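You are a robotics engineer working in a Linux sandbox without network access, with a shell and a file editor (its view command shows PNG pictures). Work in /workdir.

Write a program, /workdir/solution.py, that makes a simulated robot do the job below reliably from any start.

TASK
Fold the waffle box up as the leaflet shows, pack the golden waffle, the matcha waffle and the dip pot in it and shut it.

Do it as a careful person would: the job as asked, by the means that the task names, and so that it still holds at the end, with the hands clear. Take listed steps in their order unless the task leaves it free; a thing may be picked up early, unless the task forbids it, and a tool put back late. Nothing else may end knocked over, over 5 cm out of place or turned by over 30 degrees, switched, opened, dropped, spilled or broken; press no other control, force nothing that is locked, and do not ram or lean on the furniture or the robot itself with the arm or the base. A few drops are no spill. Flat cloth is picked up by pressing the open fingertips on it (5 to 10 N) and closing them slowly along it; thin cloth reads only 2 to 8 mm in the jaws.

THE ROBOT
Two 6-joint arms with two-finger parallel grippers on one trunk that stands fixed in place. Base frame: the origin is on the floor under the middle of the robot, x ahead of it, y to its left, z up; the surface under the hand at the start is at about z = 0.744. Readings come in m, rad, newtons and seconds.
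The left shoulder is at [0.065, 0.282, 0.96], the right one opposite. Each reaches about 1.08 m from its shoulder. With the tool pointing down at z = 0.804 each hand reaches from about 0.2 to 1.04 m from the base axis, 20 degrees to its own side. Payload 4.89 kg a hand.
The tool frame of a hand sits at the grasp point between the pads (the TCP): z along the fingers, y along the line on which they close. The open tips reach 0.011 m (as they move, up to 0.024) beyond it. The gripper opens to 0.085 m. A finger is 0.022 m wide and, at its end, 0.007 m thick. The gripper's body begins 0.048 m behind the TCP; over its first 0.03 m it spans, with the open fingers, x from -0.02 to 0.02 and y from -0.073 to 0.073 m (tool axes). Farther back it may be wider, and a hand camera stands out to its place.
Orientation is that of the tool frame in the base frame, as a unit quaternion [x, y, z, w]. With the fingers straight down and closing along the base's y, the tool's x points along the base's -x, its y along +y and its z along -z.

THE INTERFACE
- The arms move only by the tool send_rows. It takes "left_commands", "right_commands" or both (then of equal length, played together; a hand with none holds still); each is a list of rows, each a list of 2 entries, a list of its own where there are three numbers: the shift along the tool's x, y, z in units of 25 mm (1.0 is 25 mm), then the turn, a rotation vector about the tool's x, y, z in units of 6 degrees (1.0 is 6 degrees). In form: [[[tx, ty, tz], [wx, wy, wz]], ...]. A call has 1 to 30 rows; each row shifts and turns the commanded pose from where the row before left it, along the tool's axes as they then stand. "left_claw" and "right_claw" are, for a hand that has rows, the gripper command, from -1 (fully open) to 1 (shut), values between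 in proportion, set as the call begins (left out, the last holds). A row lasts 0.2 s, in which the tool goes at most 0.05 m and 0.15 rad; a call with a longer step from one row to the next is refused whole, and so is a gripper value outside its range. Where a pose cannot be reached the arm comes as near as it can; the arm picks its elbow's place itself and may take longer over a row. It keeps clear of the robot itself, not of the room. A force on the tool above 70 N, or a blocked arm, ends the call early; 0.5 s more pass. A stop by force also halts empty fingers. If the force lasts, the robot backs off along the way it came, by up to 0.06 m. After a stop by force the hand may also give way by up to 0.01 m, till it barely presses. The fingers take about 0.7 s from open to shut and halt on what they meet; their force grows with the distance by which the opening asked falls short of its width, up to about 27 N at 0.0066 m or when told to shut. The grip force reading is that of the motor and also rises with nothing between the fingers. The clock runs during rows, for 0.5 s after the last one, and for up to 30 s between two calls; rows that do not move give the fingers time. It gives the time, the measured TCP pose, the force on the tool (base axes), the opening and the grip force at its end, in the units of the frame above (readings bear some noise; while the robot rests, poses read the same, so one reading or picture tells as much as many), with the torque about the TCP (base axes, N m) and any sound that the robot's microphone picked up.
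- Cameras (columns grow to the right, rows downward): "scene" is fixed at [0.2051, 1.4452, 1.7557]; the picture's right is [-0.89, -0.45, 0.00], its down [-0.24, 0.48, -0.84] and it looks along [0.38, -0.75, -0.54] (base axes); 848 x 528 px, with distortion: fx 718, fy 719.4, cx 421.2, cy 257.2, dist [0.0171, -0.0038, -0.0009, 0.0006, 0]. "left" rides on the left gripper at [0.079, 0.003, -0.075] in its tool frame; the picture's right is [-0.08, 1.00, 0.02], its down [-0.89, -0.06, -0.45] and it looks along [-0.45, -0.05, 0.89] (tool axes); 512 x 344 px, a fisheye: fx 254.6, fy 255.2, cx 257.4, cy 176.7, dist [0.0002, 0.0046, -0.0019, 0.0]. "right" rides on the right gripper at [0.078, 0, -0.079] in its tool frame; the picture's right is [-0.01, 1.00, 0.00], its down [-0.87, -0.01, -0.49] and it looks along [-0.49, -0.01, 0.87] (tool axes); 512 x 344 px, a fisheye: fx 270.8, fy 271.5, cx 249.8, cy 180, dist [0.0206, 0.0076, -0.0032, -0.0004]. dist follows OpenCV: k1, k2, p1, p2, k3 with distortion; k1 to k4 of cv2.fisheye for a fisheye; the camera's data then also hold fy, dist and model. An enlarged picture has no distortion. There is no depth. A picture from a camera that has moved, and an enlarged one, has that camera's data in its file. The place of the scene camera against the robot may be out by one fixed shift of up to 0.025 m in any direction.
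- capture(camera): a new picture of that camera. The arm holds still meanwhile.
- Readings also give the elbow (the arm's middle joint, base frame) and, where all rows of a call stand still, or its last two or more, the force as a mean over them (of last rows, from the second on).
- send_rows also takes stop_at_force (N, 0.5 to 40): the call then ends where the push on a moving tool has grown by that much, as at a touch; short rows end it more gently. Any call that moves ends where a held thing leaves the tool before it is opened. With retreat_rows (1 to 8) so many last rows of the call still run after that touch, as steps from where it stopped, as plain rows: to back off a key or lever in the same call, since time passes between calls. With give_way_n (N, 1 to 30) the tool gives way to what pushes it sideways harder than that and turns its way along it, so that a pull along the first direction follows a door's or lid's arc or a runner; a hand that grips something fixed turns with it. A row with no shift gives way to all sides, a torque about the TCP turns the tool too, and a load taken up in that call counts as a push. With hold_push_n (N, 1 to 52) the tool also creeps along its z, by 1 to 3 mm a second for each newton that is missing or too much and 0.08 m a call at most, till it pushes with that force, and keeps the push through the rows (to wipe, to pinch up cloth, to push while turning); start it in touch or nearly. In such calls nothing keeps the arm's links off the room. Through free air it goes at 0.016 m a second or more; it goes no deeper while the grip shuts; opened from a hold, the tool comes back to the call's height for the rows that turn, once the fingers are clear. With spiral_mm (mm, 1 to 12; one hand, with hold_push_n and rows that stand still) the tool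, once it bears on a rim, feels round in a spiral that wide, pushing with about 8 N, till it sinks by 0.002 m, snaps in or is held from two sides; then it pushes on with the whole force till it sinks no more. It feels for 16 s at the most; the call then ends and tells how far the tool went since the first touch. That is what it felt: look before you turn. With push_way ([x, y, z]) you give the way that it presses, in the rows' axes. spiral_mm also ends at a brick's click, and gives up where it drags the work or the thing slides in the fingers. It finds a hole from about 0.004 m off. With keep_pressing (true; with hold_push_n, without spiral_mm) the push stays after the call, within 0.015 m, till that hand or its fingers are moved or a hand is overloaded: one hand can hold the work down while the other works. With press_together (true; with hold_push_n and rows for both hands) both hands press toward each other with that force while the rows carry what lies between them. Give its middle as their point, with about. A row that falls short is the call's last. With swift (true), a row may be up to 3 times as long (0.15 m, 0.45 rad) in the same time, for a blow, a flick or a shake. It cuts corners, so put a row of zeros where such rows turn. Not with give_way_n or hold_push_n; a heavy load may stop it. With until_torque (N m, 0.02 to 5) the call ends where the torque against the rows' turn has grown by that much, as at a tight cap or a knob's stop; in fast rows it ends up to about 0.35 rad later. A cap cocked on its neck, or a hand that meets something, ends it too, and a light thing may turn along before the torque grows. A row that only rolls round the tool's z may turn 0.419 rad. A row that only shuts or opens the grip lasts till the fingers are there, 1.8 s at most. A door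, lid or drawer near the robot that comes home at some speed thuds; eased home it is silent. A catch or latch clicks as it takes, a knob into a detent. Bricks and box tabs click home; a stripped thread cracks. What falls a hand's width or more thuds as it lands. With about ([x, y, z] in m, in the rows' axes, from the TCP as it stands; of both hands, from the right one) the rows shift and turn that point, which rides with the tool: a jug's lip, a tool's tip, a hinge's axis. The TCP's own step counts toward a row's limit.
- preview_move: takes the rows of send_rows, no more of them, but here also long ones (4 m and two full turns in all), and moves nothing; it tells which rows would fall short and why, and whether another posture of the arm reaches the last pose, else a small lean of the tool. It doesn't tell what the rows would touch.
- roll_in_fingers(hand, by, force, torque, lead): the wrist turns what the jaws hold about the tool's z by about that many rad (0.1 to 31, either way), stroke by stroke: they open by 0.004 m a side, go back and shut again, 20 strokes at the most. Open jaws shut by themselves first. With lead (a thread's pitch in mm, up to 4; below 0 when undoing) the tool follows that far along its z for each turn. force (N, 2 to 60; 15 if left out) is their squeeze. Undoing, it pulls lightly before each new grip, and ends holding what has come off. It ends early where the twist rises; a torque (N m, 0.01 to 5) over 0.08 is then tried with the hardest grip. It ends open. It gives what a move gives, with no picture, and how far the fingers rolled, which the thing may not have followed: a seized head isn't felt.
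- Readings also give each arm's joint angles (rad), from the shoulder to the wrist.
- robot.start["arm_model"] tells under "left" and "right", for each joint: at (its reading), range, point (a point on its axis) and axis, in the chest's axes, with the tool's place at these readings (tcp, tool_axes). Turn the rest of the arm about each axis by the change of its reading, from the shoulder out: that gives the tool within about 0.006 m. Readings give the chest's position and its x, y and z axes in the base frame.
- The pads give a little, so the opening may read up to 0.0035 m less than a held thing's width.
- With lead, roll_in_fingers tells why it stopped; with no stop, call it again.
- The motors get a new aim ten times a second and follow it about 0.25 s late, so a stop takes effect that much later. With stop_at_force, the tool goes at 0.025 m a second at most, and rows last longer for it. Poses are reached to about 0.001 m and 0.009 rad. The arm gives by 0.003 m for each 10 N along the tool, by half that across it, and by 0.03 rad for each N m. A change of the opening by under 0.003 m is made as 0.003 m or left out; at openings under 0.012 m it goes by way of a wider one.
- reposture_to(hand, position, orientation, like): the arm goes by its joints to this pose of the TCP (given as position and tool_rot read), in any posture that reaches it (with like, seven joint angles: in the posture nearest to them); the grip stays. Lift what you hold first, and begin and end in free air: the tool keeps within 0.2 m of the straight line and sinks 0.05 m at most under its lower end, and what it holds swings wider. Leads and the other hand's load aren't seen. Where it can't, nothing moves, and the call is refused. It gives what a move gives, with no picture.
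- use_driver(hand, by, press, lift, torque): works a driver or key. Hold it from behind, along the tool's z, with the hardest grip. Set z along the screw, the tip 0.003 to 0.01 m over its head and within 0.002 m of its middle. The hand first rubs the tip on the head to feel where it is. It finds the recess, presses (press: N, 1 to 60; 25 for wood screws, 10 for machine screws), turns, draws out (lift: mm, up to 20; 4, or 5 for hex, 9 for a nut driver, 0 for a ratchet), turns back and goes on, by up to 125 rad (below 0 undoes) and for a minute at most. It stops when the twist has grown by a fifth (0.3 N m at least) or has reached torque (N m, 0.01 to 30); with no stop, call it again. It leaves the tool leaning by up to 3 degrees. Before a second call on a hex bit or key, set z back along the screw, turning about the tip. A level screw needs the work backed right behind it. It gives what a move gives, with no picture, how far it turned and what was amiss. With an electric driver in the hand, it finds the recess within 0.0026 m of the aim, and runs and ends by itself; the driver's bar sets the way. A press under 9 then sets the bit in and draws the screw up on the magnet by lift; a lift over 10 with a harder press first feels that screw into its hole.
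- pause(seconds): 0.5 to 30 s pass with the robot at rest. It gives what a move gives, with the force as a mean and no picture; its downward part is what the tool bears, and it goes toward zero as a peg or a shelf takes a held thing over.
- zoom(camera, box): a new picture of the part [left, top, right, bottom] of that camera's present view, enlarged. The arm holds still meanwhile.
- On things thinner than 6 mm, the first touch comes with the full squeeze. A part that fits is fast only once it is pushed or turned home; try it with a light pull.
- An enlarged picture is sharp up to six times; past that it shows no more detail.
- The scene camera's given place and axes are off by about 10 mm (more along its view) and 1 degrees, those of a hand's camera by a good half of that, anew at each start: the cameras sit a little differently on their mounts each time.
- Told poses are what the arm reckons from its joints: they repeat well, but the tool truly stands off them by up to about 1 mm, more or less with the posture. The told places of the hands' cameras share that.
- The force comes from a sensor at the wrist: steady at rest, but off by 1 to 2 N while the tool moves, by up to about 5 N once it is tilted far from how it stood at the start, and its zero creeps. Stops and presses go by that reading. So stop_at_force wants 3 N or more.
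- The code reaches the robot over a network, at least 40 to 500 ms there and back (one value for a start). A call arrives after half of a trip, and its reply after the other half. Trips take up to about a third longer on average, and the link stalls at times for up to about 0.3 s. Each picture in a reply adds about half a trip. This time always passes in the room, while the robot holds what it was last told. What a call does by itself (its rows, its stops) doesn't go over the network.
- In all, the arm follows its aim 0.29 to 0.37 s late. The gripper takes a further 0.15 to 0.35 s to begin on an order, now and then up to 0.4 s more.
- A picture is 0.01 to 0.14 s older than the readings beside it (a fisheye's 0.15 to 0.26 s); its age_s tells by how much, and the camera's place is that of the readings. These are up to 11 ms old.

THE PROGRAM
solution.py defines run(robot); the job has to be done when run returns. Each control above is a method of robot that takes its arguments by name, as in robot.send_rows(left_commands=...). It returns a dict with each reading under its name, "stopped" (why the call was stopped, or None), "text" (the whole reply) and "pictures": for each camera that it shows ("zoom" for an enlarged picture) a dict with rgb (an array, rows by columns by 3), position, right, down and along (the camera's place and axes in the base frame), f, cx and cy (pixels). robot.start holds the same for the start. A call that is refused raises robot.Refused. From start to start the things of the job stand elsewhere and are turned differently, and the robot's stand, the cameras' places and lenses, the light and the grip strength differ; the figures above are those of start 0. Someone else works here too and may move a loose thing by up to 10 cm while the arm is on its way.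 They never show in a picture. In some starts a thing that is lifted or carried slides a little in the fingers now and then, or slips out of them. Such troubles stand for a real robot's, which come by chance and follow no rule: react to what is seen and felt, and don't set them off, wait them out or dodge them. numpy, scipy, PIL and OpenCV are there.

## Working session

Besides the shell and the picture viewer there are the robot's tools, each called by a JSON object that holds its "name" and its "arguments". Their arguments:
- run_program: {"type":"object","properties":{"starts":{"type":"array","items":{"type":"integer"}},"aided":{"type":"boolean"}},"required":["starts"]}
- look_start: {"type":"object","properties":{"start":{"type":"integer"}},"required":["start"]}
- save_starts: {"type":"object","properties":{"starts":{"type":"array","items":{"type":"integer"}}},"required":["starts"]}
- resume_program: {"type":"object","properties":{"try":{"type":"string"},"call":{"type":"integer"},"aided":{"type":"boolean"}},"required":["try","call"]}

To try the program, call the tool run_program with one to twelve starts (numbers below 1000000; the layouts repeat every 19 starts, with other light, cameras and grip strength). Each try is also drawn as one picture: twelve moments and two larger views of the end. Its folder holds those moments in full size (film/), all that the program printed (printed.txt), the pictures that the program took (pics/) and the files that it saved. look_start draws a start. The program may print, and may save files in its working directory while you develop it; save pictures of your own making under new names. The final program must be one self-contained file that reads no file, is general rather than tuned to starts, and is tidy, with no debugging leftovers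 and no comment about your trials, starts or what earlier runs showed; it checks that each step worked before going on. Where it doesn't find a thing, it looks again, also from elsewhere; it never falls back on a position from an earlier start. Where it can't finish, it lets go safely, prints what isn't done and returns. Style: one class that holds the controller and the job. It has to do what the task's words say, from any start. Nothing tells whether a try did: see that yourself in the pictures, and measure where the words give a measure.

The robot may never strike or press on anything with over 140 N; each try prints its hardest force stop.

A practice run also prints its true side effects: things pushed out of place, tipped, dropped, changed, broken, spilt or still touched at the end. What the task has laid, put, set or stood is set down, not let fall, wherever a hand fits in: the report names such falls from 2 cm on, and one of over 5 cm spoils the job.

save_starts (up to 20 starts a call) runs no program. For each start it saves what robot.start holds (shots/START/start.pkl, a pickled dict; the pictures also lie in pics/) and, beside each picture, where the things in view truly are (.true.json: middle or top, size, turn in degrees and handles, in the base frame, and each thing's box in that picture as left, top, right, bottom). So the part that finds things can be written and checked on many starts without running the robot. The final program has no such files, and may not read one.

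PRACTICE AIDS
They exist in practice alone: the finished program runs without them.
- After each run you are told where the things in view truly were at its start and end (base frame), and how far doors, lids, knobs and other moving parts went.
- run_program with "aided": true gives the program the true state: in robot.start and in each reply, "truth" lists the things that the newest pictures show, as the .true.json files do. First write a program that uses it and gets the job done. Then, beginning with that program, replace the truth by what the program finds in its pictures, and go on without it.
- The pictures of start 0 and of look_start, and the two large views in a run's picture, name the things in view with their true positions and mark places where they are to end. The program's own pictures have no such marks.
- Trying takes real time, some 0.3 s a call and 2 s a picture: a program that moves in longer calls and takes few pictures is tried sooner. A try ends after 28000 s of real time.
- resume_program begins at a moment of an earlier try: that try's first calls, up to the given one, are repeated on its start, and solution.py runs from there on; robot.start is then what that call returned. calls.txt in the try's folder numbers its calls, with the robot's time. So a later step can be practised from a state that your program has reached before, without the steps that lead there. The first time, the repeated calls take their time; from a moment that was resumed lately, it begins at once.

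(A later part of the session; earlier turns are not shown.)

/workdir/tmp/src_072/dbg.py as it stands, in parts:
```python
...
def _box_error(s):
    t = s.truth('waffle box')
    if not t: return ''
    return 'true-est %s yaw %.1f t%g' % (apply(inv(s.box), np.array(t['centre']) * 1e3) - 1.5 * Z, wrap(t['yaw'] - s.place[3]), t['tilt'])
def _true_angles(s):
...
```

```bash
cd /workdir && awk '/STEP pack golden/{f=1} /TROUBLE the golden/{print; exit} f' runs/076_start171/log.txt | grep -vE "view|resync" | cut -c1-190 | sed 's/true-est/te/' | tail -22; sed -n '/def creep_up/,/def push_aside/p' src/f_pack.py
```

```text
2042 STEP pack golden waffle
2054 tray left room 25 cost 0 te [-3.3 -4.2 -0.7] yaw -0.5 t0
2076 tray l at [-2.2 24.4  8.1] err [-2.1 -0.   0.1] F [-0.   0.1  0.5] w0.0 BW=26.5 LFE=85.1 L=10.3 te [-3.3 -4.2 -0.7] yaw -0.5 t0
2078  sw l [-29.9 150.7] F [ 0.  -0.3] 
2085 box 0.47 0.47 0.47 0.47 te [-0.5 -2.3 -0.7] yaw -0.1 t0 BW 30/26 L 7/10
2093 box 0.48 0.47 0.47 0.48 te [-0.5 -2.3 -0.7] yaw -0.1 t0 BW 29/26 L 8/10
2112 found [101.   49.1  21. ] g: te [ 0.8  1.3 -0.2] yaw 0 t0 [100  47  19]
2112 direct right 38 pick 41 put 45
2120 food_shift [0. 0. 0.] 1.00 g: te [ 0.8  1.3 -0.2] yaw 0 t0 [100  47  19] 0
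2234 squeezed 1.5 N
2234 touch at 46.7, squeeze 3.1, 1.3 N
2236 >> ['stopped in row 6 (right hand): the held thing left the tool; the commanded pose is now the measured one']
2261 TROUBLE the golden waffle has slipped out
    def creep_up(self, hand, widest, force):
        """Shut the jaws in small steps till they bear on a food with this force; jaws that aim past it crush it."""
        for opening in np.arange(widest, widest - 9.5, -0.3):
            self.set_grip(hand, opening + 3.6)  # the jaws make a small change only by way of a wider opening
            self.set_grip(hand, opening)
            if self.grip_force(hand, 1) > 0.15 and self.grip_force(hand) > force:
                return opening
        raise RuntimeError('the jaws find nothing')

    def grip_gently(self, hand, food):
        """Just touch the pot. Tighten on a waffle by the jaws' least step, but only while they bear on it."""
        pot = food.name == 'dip pot'
        food.size[1] = self.creep_up(hand, food.size[1] + 1.5, 1 if pot else 0.55) + 1
        for enough in () if pot else (1.2, 0.6, 0.6):
            self.set_grip(hand, self.grip[hand] - 3.1)
            force = self.grip_force(hand)
            self.note('squeezed %.1f N' % force)  #dbg
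            if force > enough:
                break
            if force < 0.55:  # the waffle has given way
                food.size[1] = self.creep_up(hand, self.grip[hand], 0.55) + 1
        self.note('touch at %.1f, squeeze %.1f, %.1f N' % (food.size[1] - 1, food.size[1] - 1 - self.grip[hand], self.reply[hand + '_grasp_force']))  #dbg

    def feel_food(self, hand, food):
        if self.grip_force(hand) < 0.3:
            raise RuntimeError(f'the {food.name} has slipped out')

    def ease(self, hand, pose):
        """Go toward a pose slowly enough not to dent a food that is in the way. Tells whether the hand got there."""
        for _ in range(6):
            before = self.pose(hand)
            if not self.move({hand: [pose]}, step=1, stop_at_force=3.5):
                return True
            if norm((self.pose(hand) - before)[:3, 3]) < 2:
                break
        return False

    def lower(self, hand, pose):
        if not self.ease(hand, pose):
            raise RuntimeError(f'something is under the {hand} hand')

    def take_hold(self, food, pick):
        hand = pick.hand
        self.park(OTHER[hand])
        self.travel(hand, rigid(pick.rise * Z) @ pick.pose, pick.width)
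        if food.name not in self.packed:
            shift = self.food_shift(hand, food, pick.frame)
            if shift is None or norm(shift) > 8 + 4 * self.retries:
                raise RuntimeError(f'the {food.name} has moved')
        self.lower(hand, pick.pose)
        self.grip_gently(hand, food)

    def drag(self, food, pick, shift):
        """Take hold of a food and shift it where it lies."""
        self.take_hold(food, pick)
        self.ease(pick.hand, rigid(shift) @ pick.pose)
        self.set_grip(pick.hand, pick.width)
        self.nudge(pick.hand, pick.rise * Z)

    def set_down(self, put, shift=0):
        """Lower the food from above its place, less its shift in the fingers, and let go of it."""
        pose = rigid(1.5 * Z - shift) @ put.pose
        self.move({put.hand: [rigid(put.rise * Z) @ pose]})
        self.ease(put.hand, pose)
        landed = self.pose(put.hand)[2, 3] < pose[2, 3] + 10
        if landed:
            self.set_grip(put.hand, self.carried.size[1] + 8)
            self.carried = None
        self.move({put.hand: [rigid(put.rise * Z) @ pose]}, step=10)
        if not landed:
            raise RuntimeError('something is in the way of the food')

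    def carry(self, food, pick, put):
        """Take a food from one place to another. If that goes wrong, put it back."""
        hand = pick.hand
        self.take_hold(food, pick)
        self.carried = SimpleNamespace(size=food.size, pose=inv(pick.pose) @ pick.frame)
        try:
            self.nudge(hand, pick.rise * Z, step=8)
            self.feel_food(hand, food)
            self.travel(hand, rigid(put.rise * Z) @ put.pose)
            self.feel_food(hand, food)
            shift = None if food.name == 'dip pot' else self.food_shift(hand, food, self.pose(hand) @ self.carried.pose)
            slid = 0 if shift is None else shift @ put.frame[:3, 0]
            self.set_down(put, put.frame[:3, 0] * slid * (abs(slid) > 6))
        finally:
            if self.carried and self.grip_force(hand) > 0.3:
                self.travel(hand, rigid(pick.rise * Z) @ pick.pose)
                self.set_down(pick)
            self.carried = None

    def turn_waffle(self, food):
        """Push or rake one end of a waffle round the other with a fingertip, so that a hand can take it."""
        def handiness(frame):
            return max(self.grasps(food, frame, off_middle=off).scores.max() - off / 2 for off in (0, 30))

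        things = self.room_blocks()[1:] + self.food_blocks()
        outline = vec(*product((-0.5, 0, 0.5), (-0.5, 0.5), (0, 1))) * food.size
        ways, before = [], handiness(level(food.place))
        for end, side, angle in product((-1, 1), (-1, 1), (25, 45, 60, 75)):
            pivot, spot = -45 * end * X, vec(end * (food.size[0] / 2 - 13), side * food.size[1] / 2, 0)
            frames = [level(food.place) @ tool(pivot, turn(Z, -end * side * part), pivot) for part in np.linspace(0, angle, 5)]
            swept = np.concatenate([apply(frame, outline) for frame in frames[1:]])
            gain = handiness(frames[-1]) - before
            if gain < 0 or block_gaps(swept, things).min() < 8 or apply(inv(level(self.corner)), swept)[:, 0].min() < 15:
                continue
            frames = np.array(frames)
            points, normals = frames[:, :3, 3] + frames[:, :3, :3] @ spot, side * frames[:, :3, 1]
            for hand, swing, tilt, roll in product(HANDS, range(-165, 181, 15), (0, 25, 40, 55), (0, 180)):
                rotation = turn(Z, heading(normals[2]) + swing) @ turn(Y, tilt) @ turn(Z, roll) @ DOWN
                low = 4 + tilt / 8
                overreach = (WAFFLE_HEIGHT - low) * np.maximum(normals @ rotation[:, 2], 0) / cos(tilt)
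                poses = [fingertip(points[k] + (gap + overreach[k]) * normals[k] + (up + 11 * sin(tilt)) * Z, normals[k], rotation)
                         for k, gap, up in ((0, 0, 40), (0, 8 - tilt / 6, low), *product(range(1, 5), (0,), (low,)), (4, 0, 40))]
                shape = arm_shape(hand, poses, 0)
                if self.room_for(shape, [], 0).min() > 0:
                    ways.append(SimpleNamespace(hand=hand, poses=poses, shape=shape, swept=swept,
                                                cost=tilt / 10 + 3 * abs(sin(swing)) - gain))
                    ways[-1].turned = frames[-1], (angle, swing, tilt)  #dbg
        if not ways:
            raise RuntimeError(f'no hand reaches the {food.name}')
        ways = sorted(ways, key=lambda way: way.cost)[:30]

        def planner(_):
            card = self.card_blocks()
            for way in ways:
                way.room = min(self.room_for(way.shape, card, 0).min(), block_gaps(way.swept, card).min() - 8)
                way.score = way.room + 15 * np.sign(way.room) - (way.cost - ways[0].cost) / 2
            return max(ways, key=lambda way: way.score)

        way = self.make_room(planner)
        self.note('turn %s room %.0f cost %.0f' % (way.hand, way.room, way.cost - before), way.turned[1])  #dbg
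        self.turned = way.turned[0]  #dbg
        self.park(OTHER[way.hand])
        self.travel(way.hand, way.poses[0], 0)
        self.lower(way.hand, way.poses[1])
        self.move({way.hand: way.poses[2:-1]}, step=3, stop_at_force=5)
        self.log('turned', way.hand)  #dbg
        self.nudge(way.hand, 35 * Z)

    def bring_in_reach(self, food):
        """Slide the box out of the way, or draw a waffle nearer by its end, or else turn it."""
        def planner(_):
            room = max(self.grasps(food, level(food.place), off_middle=off).scores.max() - off / 3 for off in offsets)
            return SimpleNamespace(score=room, room=room)

        offsets = (0,) if food.name == 'dip pot' else (0, 30)
        with suppress(RuntimeError):
            self.make_room(planner)
        if food.name == 'dip pot' or self.grasps(food, level(food.place)).scores.max() > 0:
            return
        picks = self.grasps(food, level(food.place), off_middle=30)
        score, pick, _ = self.best_grip(picks, picks)
        if score < 0:
            return self.turn_waffle(food)
        draws = [rigid(turn(Z, bearing) @ vec(60, 0, 2)) for bearing in range(0, 360, 30)]
        draw = max(draws, key=lambda draw: min(
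            self.grasps(food, draw @ level(food.place), off_middle=30).scores.flat[picks.scores.argmax()] + 15,
            self.grasps(food, draw @ level(food.place)).scores.max()))
        self.note('draw', pick.hand, '%.0f' % score, draw[:2, 3])  #dbg
        self.drag(food, pick, draw[:3, 3])
        food.place[:2] += draw[:2, 3]

    def slot(self, food):
        """The frame in the box in which a food is set down, beside those that are packed."""
        across = 20
        if self.packed:
            edge = min(self.far * other.place[0] - other.size[1] / 2 for other in self.packed.values())
            if food.name == 'dip pot':
                across = max(edge - food.size[1] / 2 - 6, (edge - PACKING_SPAN - 1) / 2)
            else:
                across = min(edge - food.size[1] / 2 - 20, -21)
        return self.box @ level(vec(self.far * across, 2, 3, 90))

    def pack(self, name):
        """Set a food down in the box; first turn it or move it on the table if no one grip does for that."""
        self.let_go()
        for _ in range(6):
            food = self.find_food(name)
            if self.lies_in_box(food):
                food.place[2] += 3
                if name == 'dip pot' or abs(cos(food.place[3] - self.place[3])) < 0.5:
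                    return self.find_packed(self.nearest(food.place[:3]), name)
            picks, puts = self.grasps(food, level(food.place)), self.grasps(food, self.slot(food), 2, 70)
            score, pick, put = self.best_grip(picks, puts)
            self.note('direct %s %.0f pick %.0f put %.0f' % (pick.hand, score, picks.scores.max(), puts.scores.max()))  #dbg
            if picks.scores.max() < 0:
                self.bring_in_reach(food)
                continue
            goal = puts
            for stage in [self.grasps(food, frame) for frame in self.free_frames(food) if score < 15]:
                staged = 0.7 * min(self.best_grip(picks, stage)[0], 0.7 * self.best_grip(stage, puts)[0])
                if staged > score:
                    score, goal = staged, stage
            if score < 0:
                break
            _, pick, put = self.best_grip(picks, goal)
            self.note('stage %s %.0f' % (pick.hand, score)) if goal is not puts else 0  #dbg
            self.carry(food, pick, put)
            food.place = np.r_[put.frame[:3, 3], heading(put.frame[:, 0])]
            if goal is puts:
                return self.find_packed(put.hand, name)
        raise RuntimeError(f"the {name} can't be brought to the box")

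    def lies_in_box(self, food):
        return abs(apply(inv(self.box), food.place[:3])).max() < 75

    def find_packed(self, hand, name):
        """Make sure by sight that a food lies on the box's floor, and note where."""
        self.inspect(hand)
        views = []
        for distance in (240, 290, 200):
            views.append(self.look(hand, apply(self.box, vec(*product((-70, 0, 70), (-55, 0, 55), (10,)))), distance, views))
            food = self.spot_food(views[-1], name, 3)
            if food and self.lies_in_box(food):
                self.note('packed', food.size, self.food_error(name, level(food.place)))  #dbg
                food.size = (self.foods.pop(name, None) or self.packed[name]).size
                food.place = np.r_[apply(inv(self.box), food.place[:3]), food.place[3] - self.place[3]]
                self.note('  at', food.place)  #dbg
                self.packed[name] = food
                return food
        raise RuntimeError(f'the {name} is not in the box')

    def push_aside(self, name):
```

```bash
cd /workdir && wc -l src/*.py && cat src/e_fold.py
```

```text
   328 src/a_model.py
   215 src/b_motion.py
   510 src/c_vision.py
   213 src/d_plan.py
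    74 src/dbg.py
   228 src/e_fold.py
   376 src/f_pack.py
    66 src/g_run.py
  2010 total

    # ------------------------------------------------------------------ folding

    def sweep(self, way, rows, width=0, **options):
        self.run_path(way.hand, stroke(way, rows, width), **options)
        self.trace(way, width)  #dbg

    def enter(self, way, row, width=0):
        """Come to the first row of a stroke through free air."""
        self.travel(way.hand, self.box @ stroke(way, [row], width)[0], width)

    def reached(self, way, width=0):
        """(distance outside the crease, height) of the working spot."""
        return apply(inv(way.frame), self.spot(way.hand, working_spot(way, width)))[::2]

    def load(self, way):
        """(outward, upward) force on the working hand."""
        return (self.force(way.hand) @ way.frame[:3, :3])[::2]

    def feel_edge(self, way, distance, force):
        """Press the outer pad on the table and against the card's edge, this far outside the crease.

        Where the table ends close by, its height is felt on the card, and the pad stays just above it.
        Trues up the way by what is felt, and returns how far the hand aims into the card.
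        """
        brink = abs(apply(inv(level(self.corner)) @ self.box @ way.frame, distance * X)[0]) < 16
        out, top = (distance - 9, 3) if brink else (distance + 7, 0)
        self.note('brink') if brink else 0  #dbg
        self.enter(way, (distance + 7, 70, 6), way.width)
        self.sweep(way, [(out, top + 8, 6)], way.width, stop_at_force=6)
        for up in (-2.5, -4.5, -6.5):
            self.sweep(way, [(out, top + up, 6)], way.width, step=3)
            if self.load(way)[1] > 2:
                break
        way.frame = way.frame @ rigid(np.clip(self.reached(way, way.width)[1] - top + 0.6, -2, 2) * Z)
        up = -0.4 if brink else -1.6 if self.load(way)[1] > 2 else -3
        if brink:
            self.sweep(way, [(out, 8, 6), (distance + 7, 8, 6), (distance + 7, up, 6)], way.width, step=4)
        out = distance - 2.5
        self.sweep(way, [(distance + 5, up, 6), (out, up, 6)], way.width, step=3)
        for _ in range(3):
            if self.load(way)[0] < 0.85 * force:
                out -= min(4, (force - self.load(way)[0]) / 2.4)
                self.sweep(way, [(out, up, 6)], way.width, step=3)
        felt = self.reached(way, way.width)[0]
        if self.load(way)[0] < 0.6 * force:
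            raise RuntimeError("the pad doesn't feel the card's edge")
        way.frame = way.frame @ rigid(vec(felt - distance, 0, brink))
        return felt - out

    def lifts(self, name):
        """The ways to lift a flat panel by its far edge and fold it over."""
        panel = PANELS[name]
        outs, alongs = ((panel.corners - panel.hinge) @ turn(Z, heading(panel.out))).T[:2]
        depth, ends = outs.max(), alongs[outs > outs.max() - 1]
        rows = [(depth + 7, 70, 6), (depth + 7, 0, 6), lifting(depth, 60), lifting(depth, 120), (-20, 22, 0)]
        ways = self.strokes(name, rows, 45, shifts=ends.mean() + np.ptp(ends) * vec(0, -0.27, 0.27))
        for way in ways:
            way.depth = depth
        return ways

    def fold_up(self, name, hold, top=None, seconds=0):
        """Lift a flat panel by its edge and fold it over; press it on to the top angle to set the crease."""
        def creasing(angle):
            return *chain((depth - 10 - 7 * cos(angle), angle), (1.5, angle - 90), (7, 0), (1.3, -90)), 0

        def pressed_to():
            out, up = self.reached(way)
            return heading(vec(out - 7, up - 0.2)) + 2

        way = self.team_up(self.lifts(name), hold, **{name: top or 120})
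        depth, preload = way.depth, 8
        if self.angles[name] < 12:
            preload = self.feel_edge(way, depth, (15 if hold is ON_FLOOR else 12) + 4 * self.retries) + 1.5
            self.sweep(way, [lifting(depth, angle, preload) for angle in range(4, 53, 12)]
                       + [lifting(depth, 35, 2), lifting(depth, 20, -2), (depth + 7, 8, 6)], 45)
        elif self.angles[name] < 50:
            self.enter(way, (depth + 7, 70, 6), 45)
        if self.angles[name] < 50:
            self.sweep(way, [(depth + 5, 0, 6), lifting(depth, 0, 0)], 45, step=15)
            self.sweep(way, [lifting(depth, angle, preload) for angle in range(0, 121, 10)], 45, wait=2)
            self.sweep(way, [*((*chain((depth - 8, angle)), 6) for angle in range(105, 44, -15)), (depth, 75, 6)], 45)
            self.angles[name] = 62
        if top:
            self.enter(way, (depth + 12, 75, 0))
            self.sweep(way, [(depth + 12, 20, 0), *map(creasing, np.linspace(60, top, 9))], wait=2)
            aim = top
            for _ in range(4):
                if pressed_to() < top - 1.5:
                    aim += min(top - pressed_to(), 5)
                    self.sweep(way, [creasing(aim)])
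            for share in (0.15, 0.25, 0.6):
                self.pause(share * seconds)
                self.note('pressed to %.1f' % pressed_to())  #dbg
                if pressed_to() > top + 0.7:
                    aim += top - pressed_to()
                    self.sweep(way, [creasing(aim)], wait=0)
            self.sweep(way, [*map(creasing, np.linspace(top, 80, 6)), (25, 85, 0)])
            self.angles[name] = 88
        self.check(way.hand, name, 75 if top else 45)

    def fold_ear(self, name):
        """Swing an ear of a standing side round into the box, far enough for it to stay, and right the side."""
        sx, sy = np.sign(PANELS[name].hinge[:2])
        top, seconds, rest = (153, 12, 90) if sy > 0 else (148, 6, 85)
        if getattr(self, 'slack', 0) and sy > 0 and self.subject == name: top, seconds = 132, 6  #dbg
        arms = {hand: apply(inv(self.box), ARM_BASE * MIRROR[hand]) for hand in HANDS}

        def pushing(way, angle, gap=0, height=None):
            height = height or np.interp(angle, (0, 90), (12, 17))  # rising, to keep the ear's corner off the card
            along, normal = vec(-sx * sin(angle), sy * cos(angle), 0), vec(sx * cos(angle), sy * sin(angle), 0)
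            rotation = (turn(np.cross(Z, arms[way.hand]), np.interp(angle, (0, 120), (way.lean, way.late_lean)))
                        @ turn(np.cross(Z, normal), 15) @ turn(Z, way.roll) @ DOWN)
            return fingertip(vec(sx * 91.5, sy * 73.3, height) + 45 * along + (1.5 + gap) * normal, normal, rotation)

        ways = [SimpleNamespace(hand=hand, roll=roll, lean=lean, late_lean=late_lean, width=0,
                                cost=lean / 5 + late_lean / 3 + abs(cos(roll)))
                for hand, roll, (lean, late_lean) in product(HANDS, range(0, 360, 45),
                                                             ((0, 0), (15, 0), (0, 12), (15, 12), (25, 12), (8, 24)))]
        for way in ways:
            way.poses = [pushing(way, -30, 12, 85), pushing(way, -30, 12), *(pushing(way, a) for a in (20, 60, 105, top))]
        way = self.team_up(ways, ON_FLOOR, **{name: top})
        self.travel(way.hand, self.box @ way.poses[0], 0)
        self.run_path(way.hand, [way.poses[1]], stop_at_force=6)
        self.run_path(way.hand, [pushing(way, angle) for angle in range(-30, 91, 15)], stop_at_force=15)
        self.log('ear 90', way.hand)  #dbg
        self.run_path(way.hand, [pushing(way, angle) for angle in np.linspace(100, top, 5)])
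        self.pause(seconds)
        self.log('ear top', way.hand)  #dbg
        beside = [rigid(-55 * sy * Y) @ pushing(way, 0, gap, height) for gap, height in ((18, 42), (-2.5, 42), (18, 85))]
        self.run_path(way.hand, [*(pushing(way, angle) for angle in range(130, -31, -20)), beside[0]])
        self.log('ear off', way.hand)  #dbg
        self.run_path(way.hand, [beside[1]], step=4, wait=4)
        self.log('side', way.hand)  #dbg
        self.run_path(way.hand, [beside[0]], step=2, wait=0)
        self.run_path(way.hand, [beside[2]])
        self.angles[name] = rest
        self.check(way.hand, name, 55)
        self.angles[name] = rest

    def break_wall(self, names, bends, rest):
        """Scoop up the far edge of a wall and the two panels on it, and bend them through these angles.

        If the lid's crease has given way instead of the back wall's, pinch the flap and pull the wall up.
        """
        lengths = [abs(PANELS[name].corners[2, 1] - PANELS[name].hinge[1]) for name in names]
        edge = sum(lengths)
        under = [(edge - inward, up, tilt) for inward, up, tilt in (
            (3.7, 4.6, 14), (4.7, 10.6, 24), (6.7, 17.6, 36), (9.7, 23.6, 48), (15.7, 27.6, 55), (27.7, 30.6, 55))]
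        arc = scooping(lengths - 21 * Z, bends)
        limp = names == BACK and self.angles['back wall'] < 7 < self.angles['back wall'] + self.angles['lid']
        if limp:
            slopes = np.linspace((2, 24, 35), (88, 122, 100), 14)
            arc = [(*chain(*zip(lengths - 17 * Z, angles)), 90 - angles[2]) for angles in slopes]
        away = [(edge + 11, arc[0][1], 40), (edge + 11, arc[0][1] + 60, 30)]
        ways = self.strokes(names[0], [(edge + 7, 70, 6), (edge + 7, 0, 6), *under[2::2], *arc[::-4], *away], 45)
        way = self.team_up(ways, ON_FLOOR, **dict(zip(names, bends[-1])))
        self.feel_edge(way, edge, 11 + 3 * self.retries)
        self.angles.update(zip(names, rest))
        self.sweep(way, under, 45)
        if limp:
            self.sweep(way, arc[:1])
            with self.pinching(way.hand):
                self.sweep(way, arc + arc[:2:-1], step=20)
            self.sweep(way, away[1:], 45, step=20)
        else:
            self.sweep(way, arc, 45, step=20)
            self.sweep(way, arc[::-1] + away, 45, step=20)
        self.check(way.hand, names[0], 17)

    def rolling(self):
        """Stroke rows that stand the front wall up by its inner wall and bend that over, from where they are now."""
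        def row(wall, bend, tilt):
            return *chain((53.1, wall), (6.7, wall + 0.45 * bend), (45, wall + bend), (1.5, wall + bend - 90),
                          (11, -tilt)), tilt

        wall, bend = self.angles['front wall'], self.angles['wall top'] + self.angles['inner wall']
        if wall > 78:
            return [(-36, 110, 4), (-36, 70, 4)]
        if bend > 55:
            return [(90, 125, 30), *(row(*stage) for stage in np.linspace((wall - 18, bend - 12, 30), (85, 122, 4), 8))]
        stages = (33, 18, 50), (50, 24, 42), (62, 32, 34), (70, 42, 26), (76, 57, 18), (81, 75, 10), (84, 92, 4)
        return [(130, 110, 30), (130, 40, 35), (96.5, 36, 50), *(row(*stage) for stage in stages)]

    def roll_front(self, names):
        """Stand the front wall up, roll it over the ears and push its tabs into their slots."""
        over = self.rolling()
        down = [(-36, 57, 4), (-40, 45, 4), (-41, 33, 2), (-39, 22, 0), (-35, 14, -4), (-29, 14, -4)]
        ways = self.strokes('front wall', over[::2] + down[2::2] + [(-10, 8, -4)], 0, rolls=(0, 180))
        way = self.team_up(ways, ON_FLOOR, **dict(zip(names, (88, 50, 60))))
        self.bear_down(OTHER[way.hand], 40)
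        self.enter(way, over[0])
        self.angles.update(zip(names, (48, 50, 35)))
        self.sweep(way, over[1:], step=20)
        self.sweep(way, [row for row in down if row[1] < over[-1][1]], step=5)
        if getattr(self, 'sabotage', 0) and not self.retries: raise RuntimeError('sabotage')  #dbg
        # The tabs rub on the floor: push them over it with a lift, then ease off and draw them down.
        aim, across, draws = down[-1][0], 0, 0
        for force in (14, 19, 22, *np.arange(24, 40, 0.7)):
            aim += np.clip((force + self.load(way)[0]) / 2.2, 0, 7)
            self.sweep(way, [(aim, min(self.reached(way)[1] + 2.5, 23), -4)], step=1.2, wait=2)
            out = self.reached(way)[0]
            across += out > -19
            if self.clicks > 1 or out > -2:
                break
            if across > 2:
                self.sweep(way, [(out + 4.5, 17, -4), (out + 4.5, 7, -4), (out + 2, 13, -4)], step=2, wait=3)
                aim, across, draws = out + 2, 0, draws + 1
                if self.clicks > 1 or draws > 2:
                    break
        out = np.clip(self.reached(way)[0] + 11, -8, 0)
        self.sweep(way, [(-32, 20, -4), (-32, 80, 0)], step=10)
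        self.angles.update(zip(names, ROLLED))
        self.check(way.hand, 'front wall', 78)
        self.angles.update(zip(names, ROLLED))
        if self.clicks < 2:
            self.press_home(way, out)

    def press_home(self, way, out):
        """Press on the top of the rolled wall, this far outside its crease, till its tabs click."""
        self.enter(way, (out, 80, 0))
        self.sweep(way, [(out, 49.5, 0)], step=4)
        for force in (25, 35, 45, 55):
            if self.clicks < 2:
                self.bear_down(way.hand, force)
        self.lift_off(way.hand, 30)
        if not self.clicks and self.retries < 2:
            raise RuntimeError("the tabs don't click home")
```

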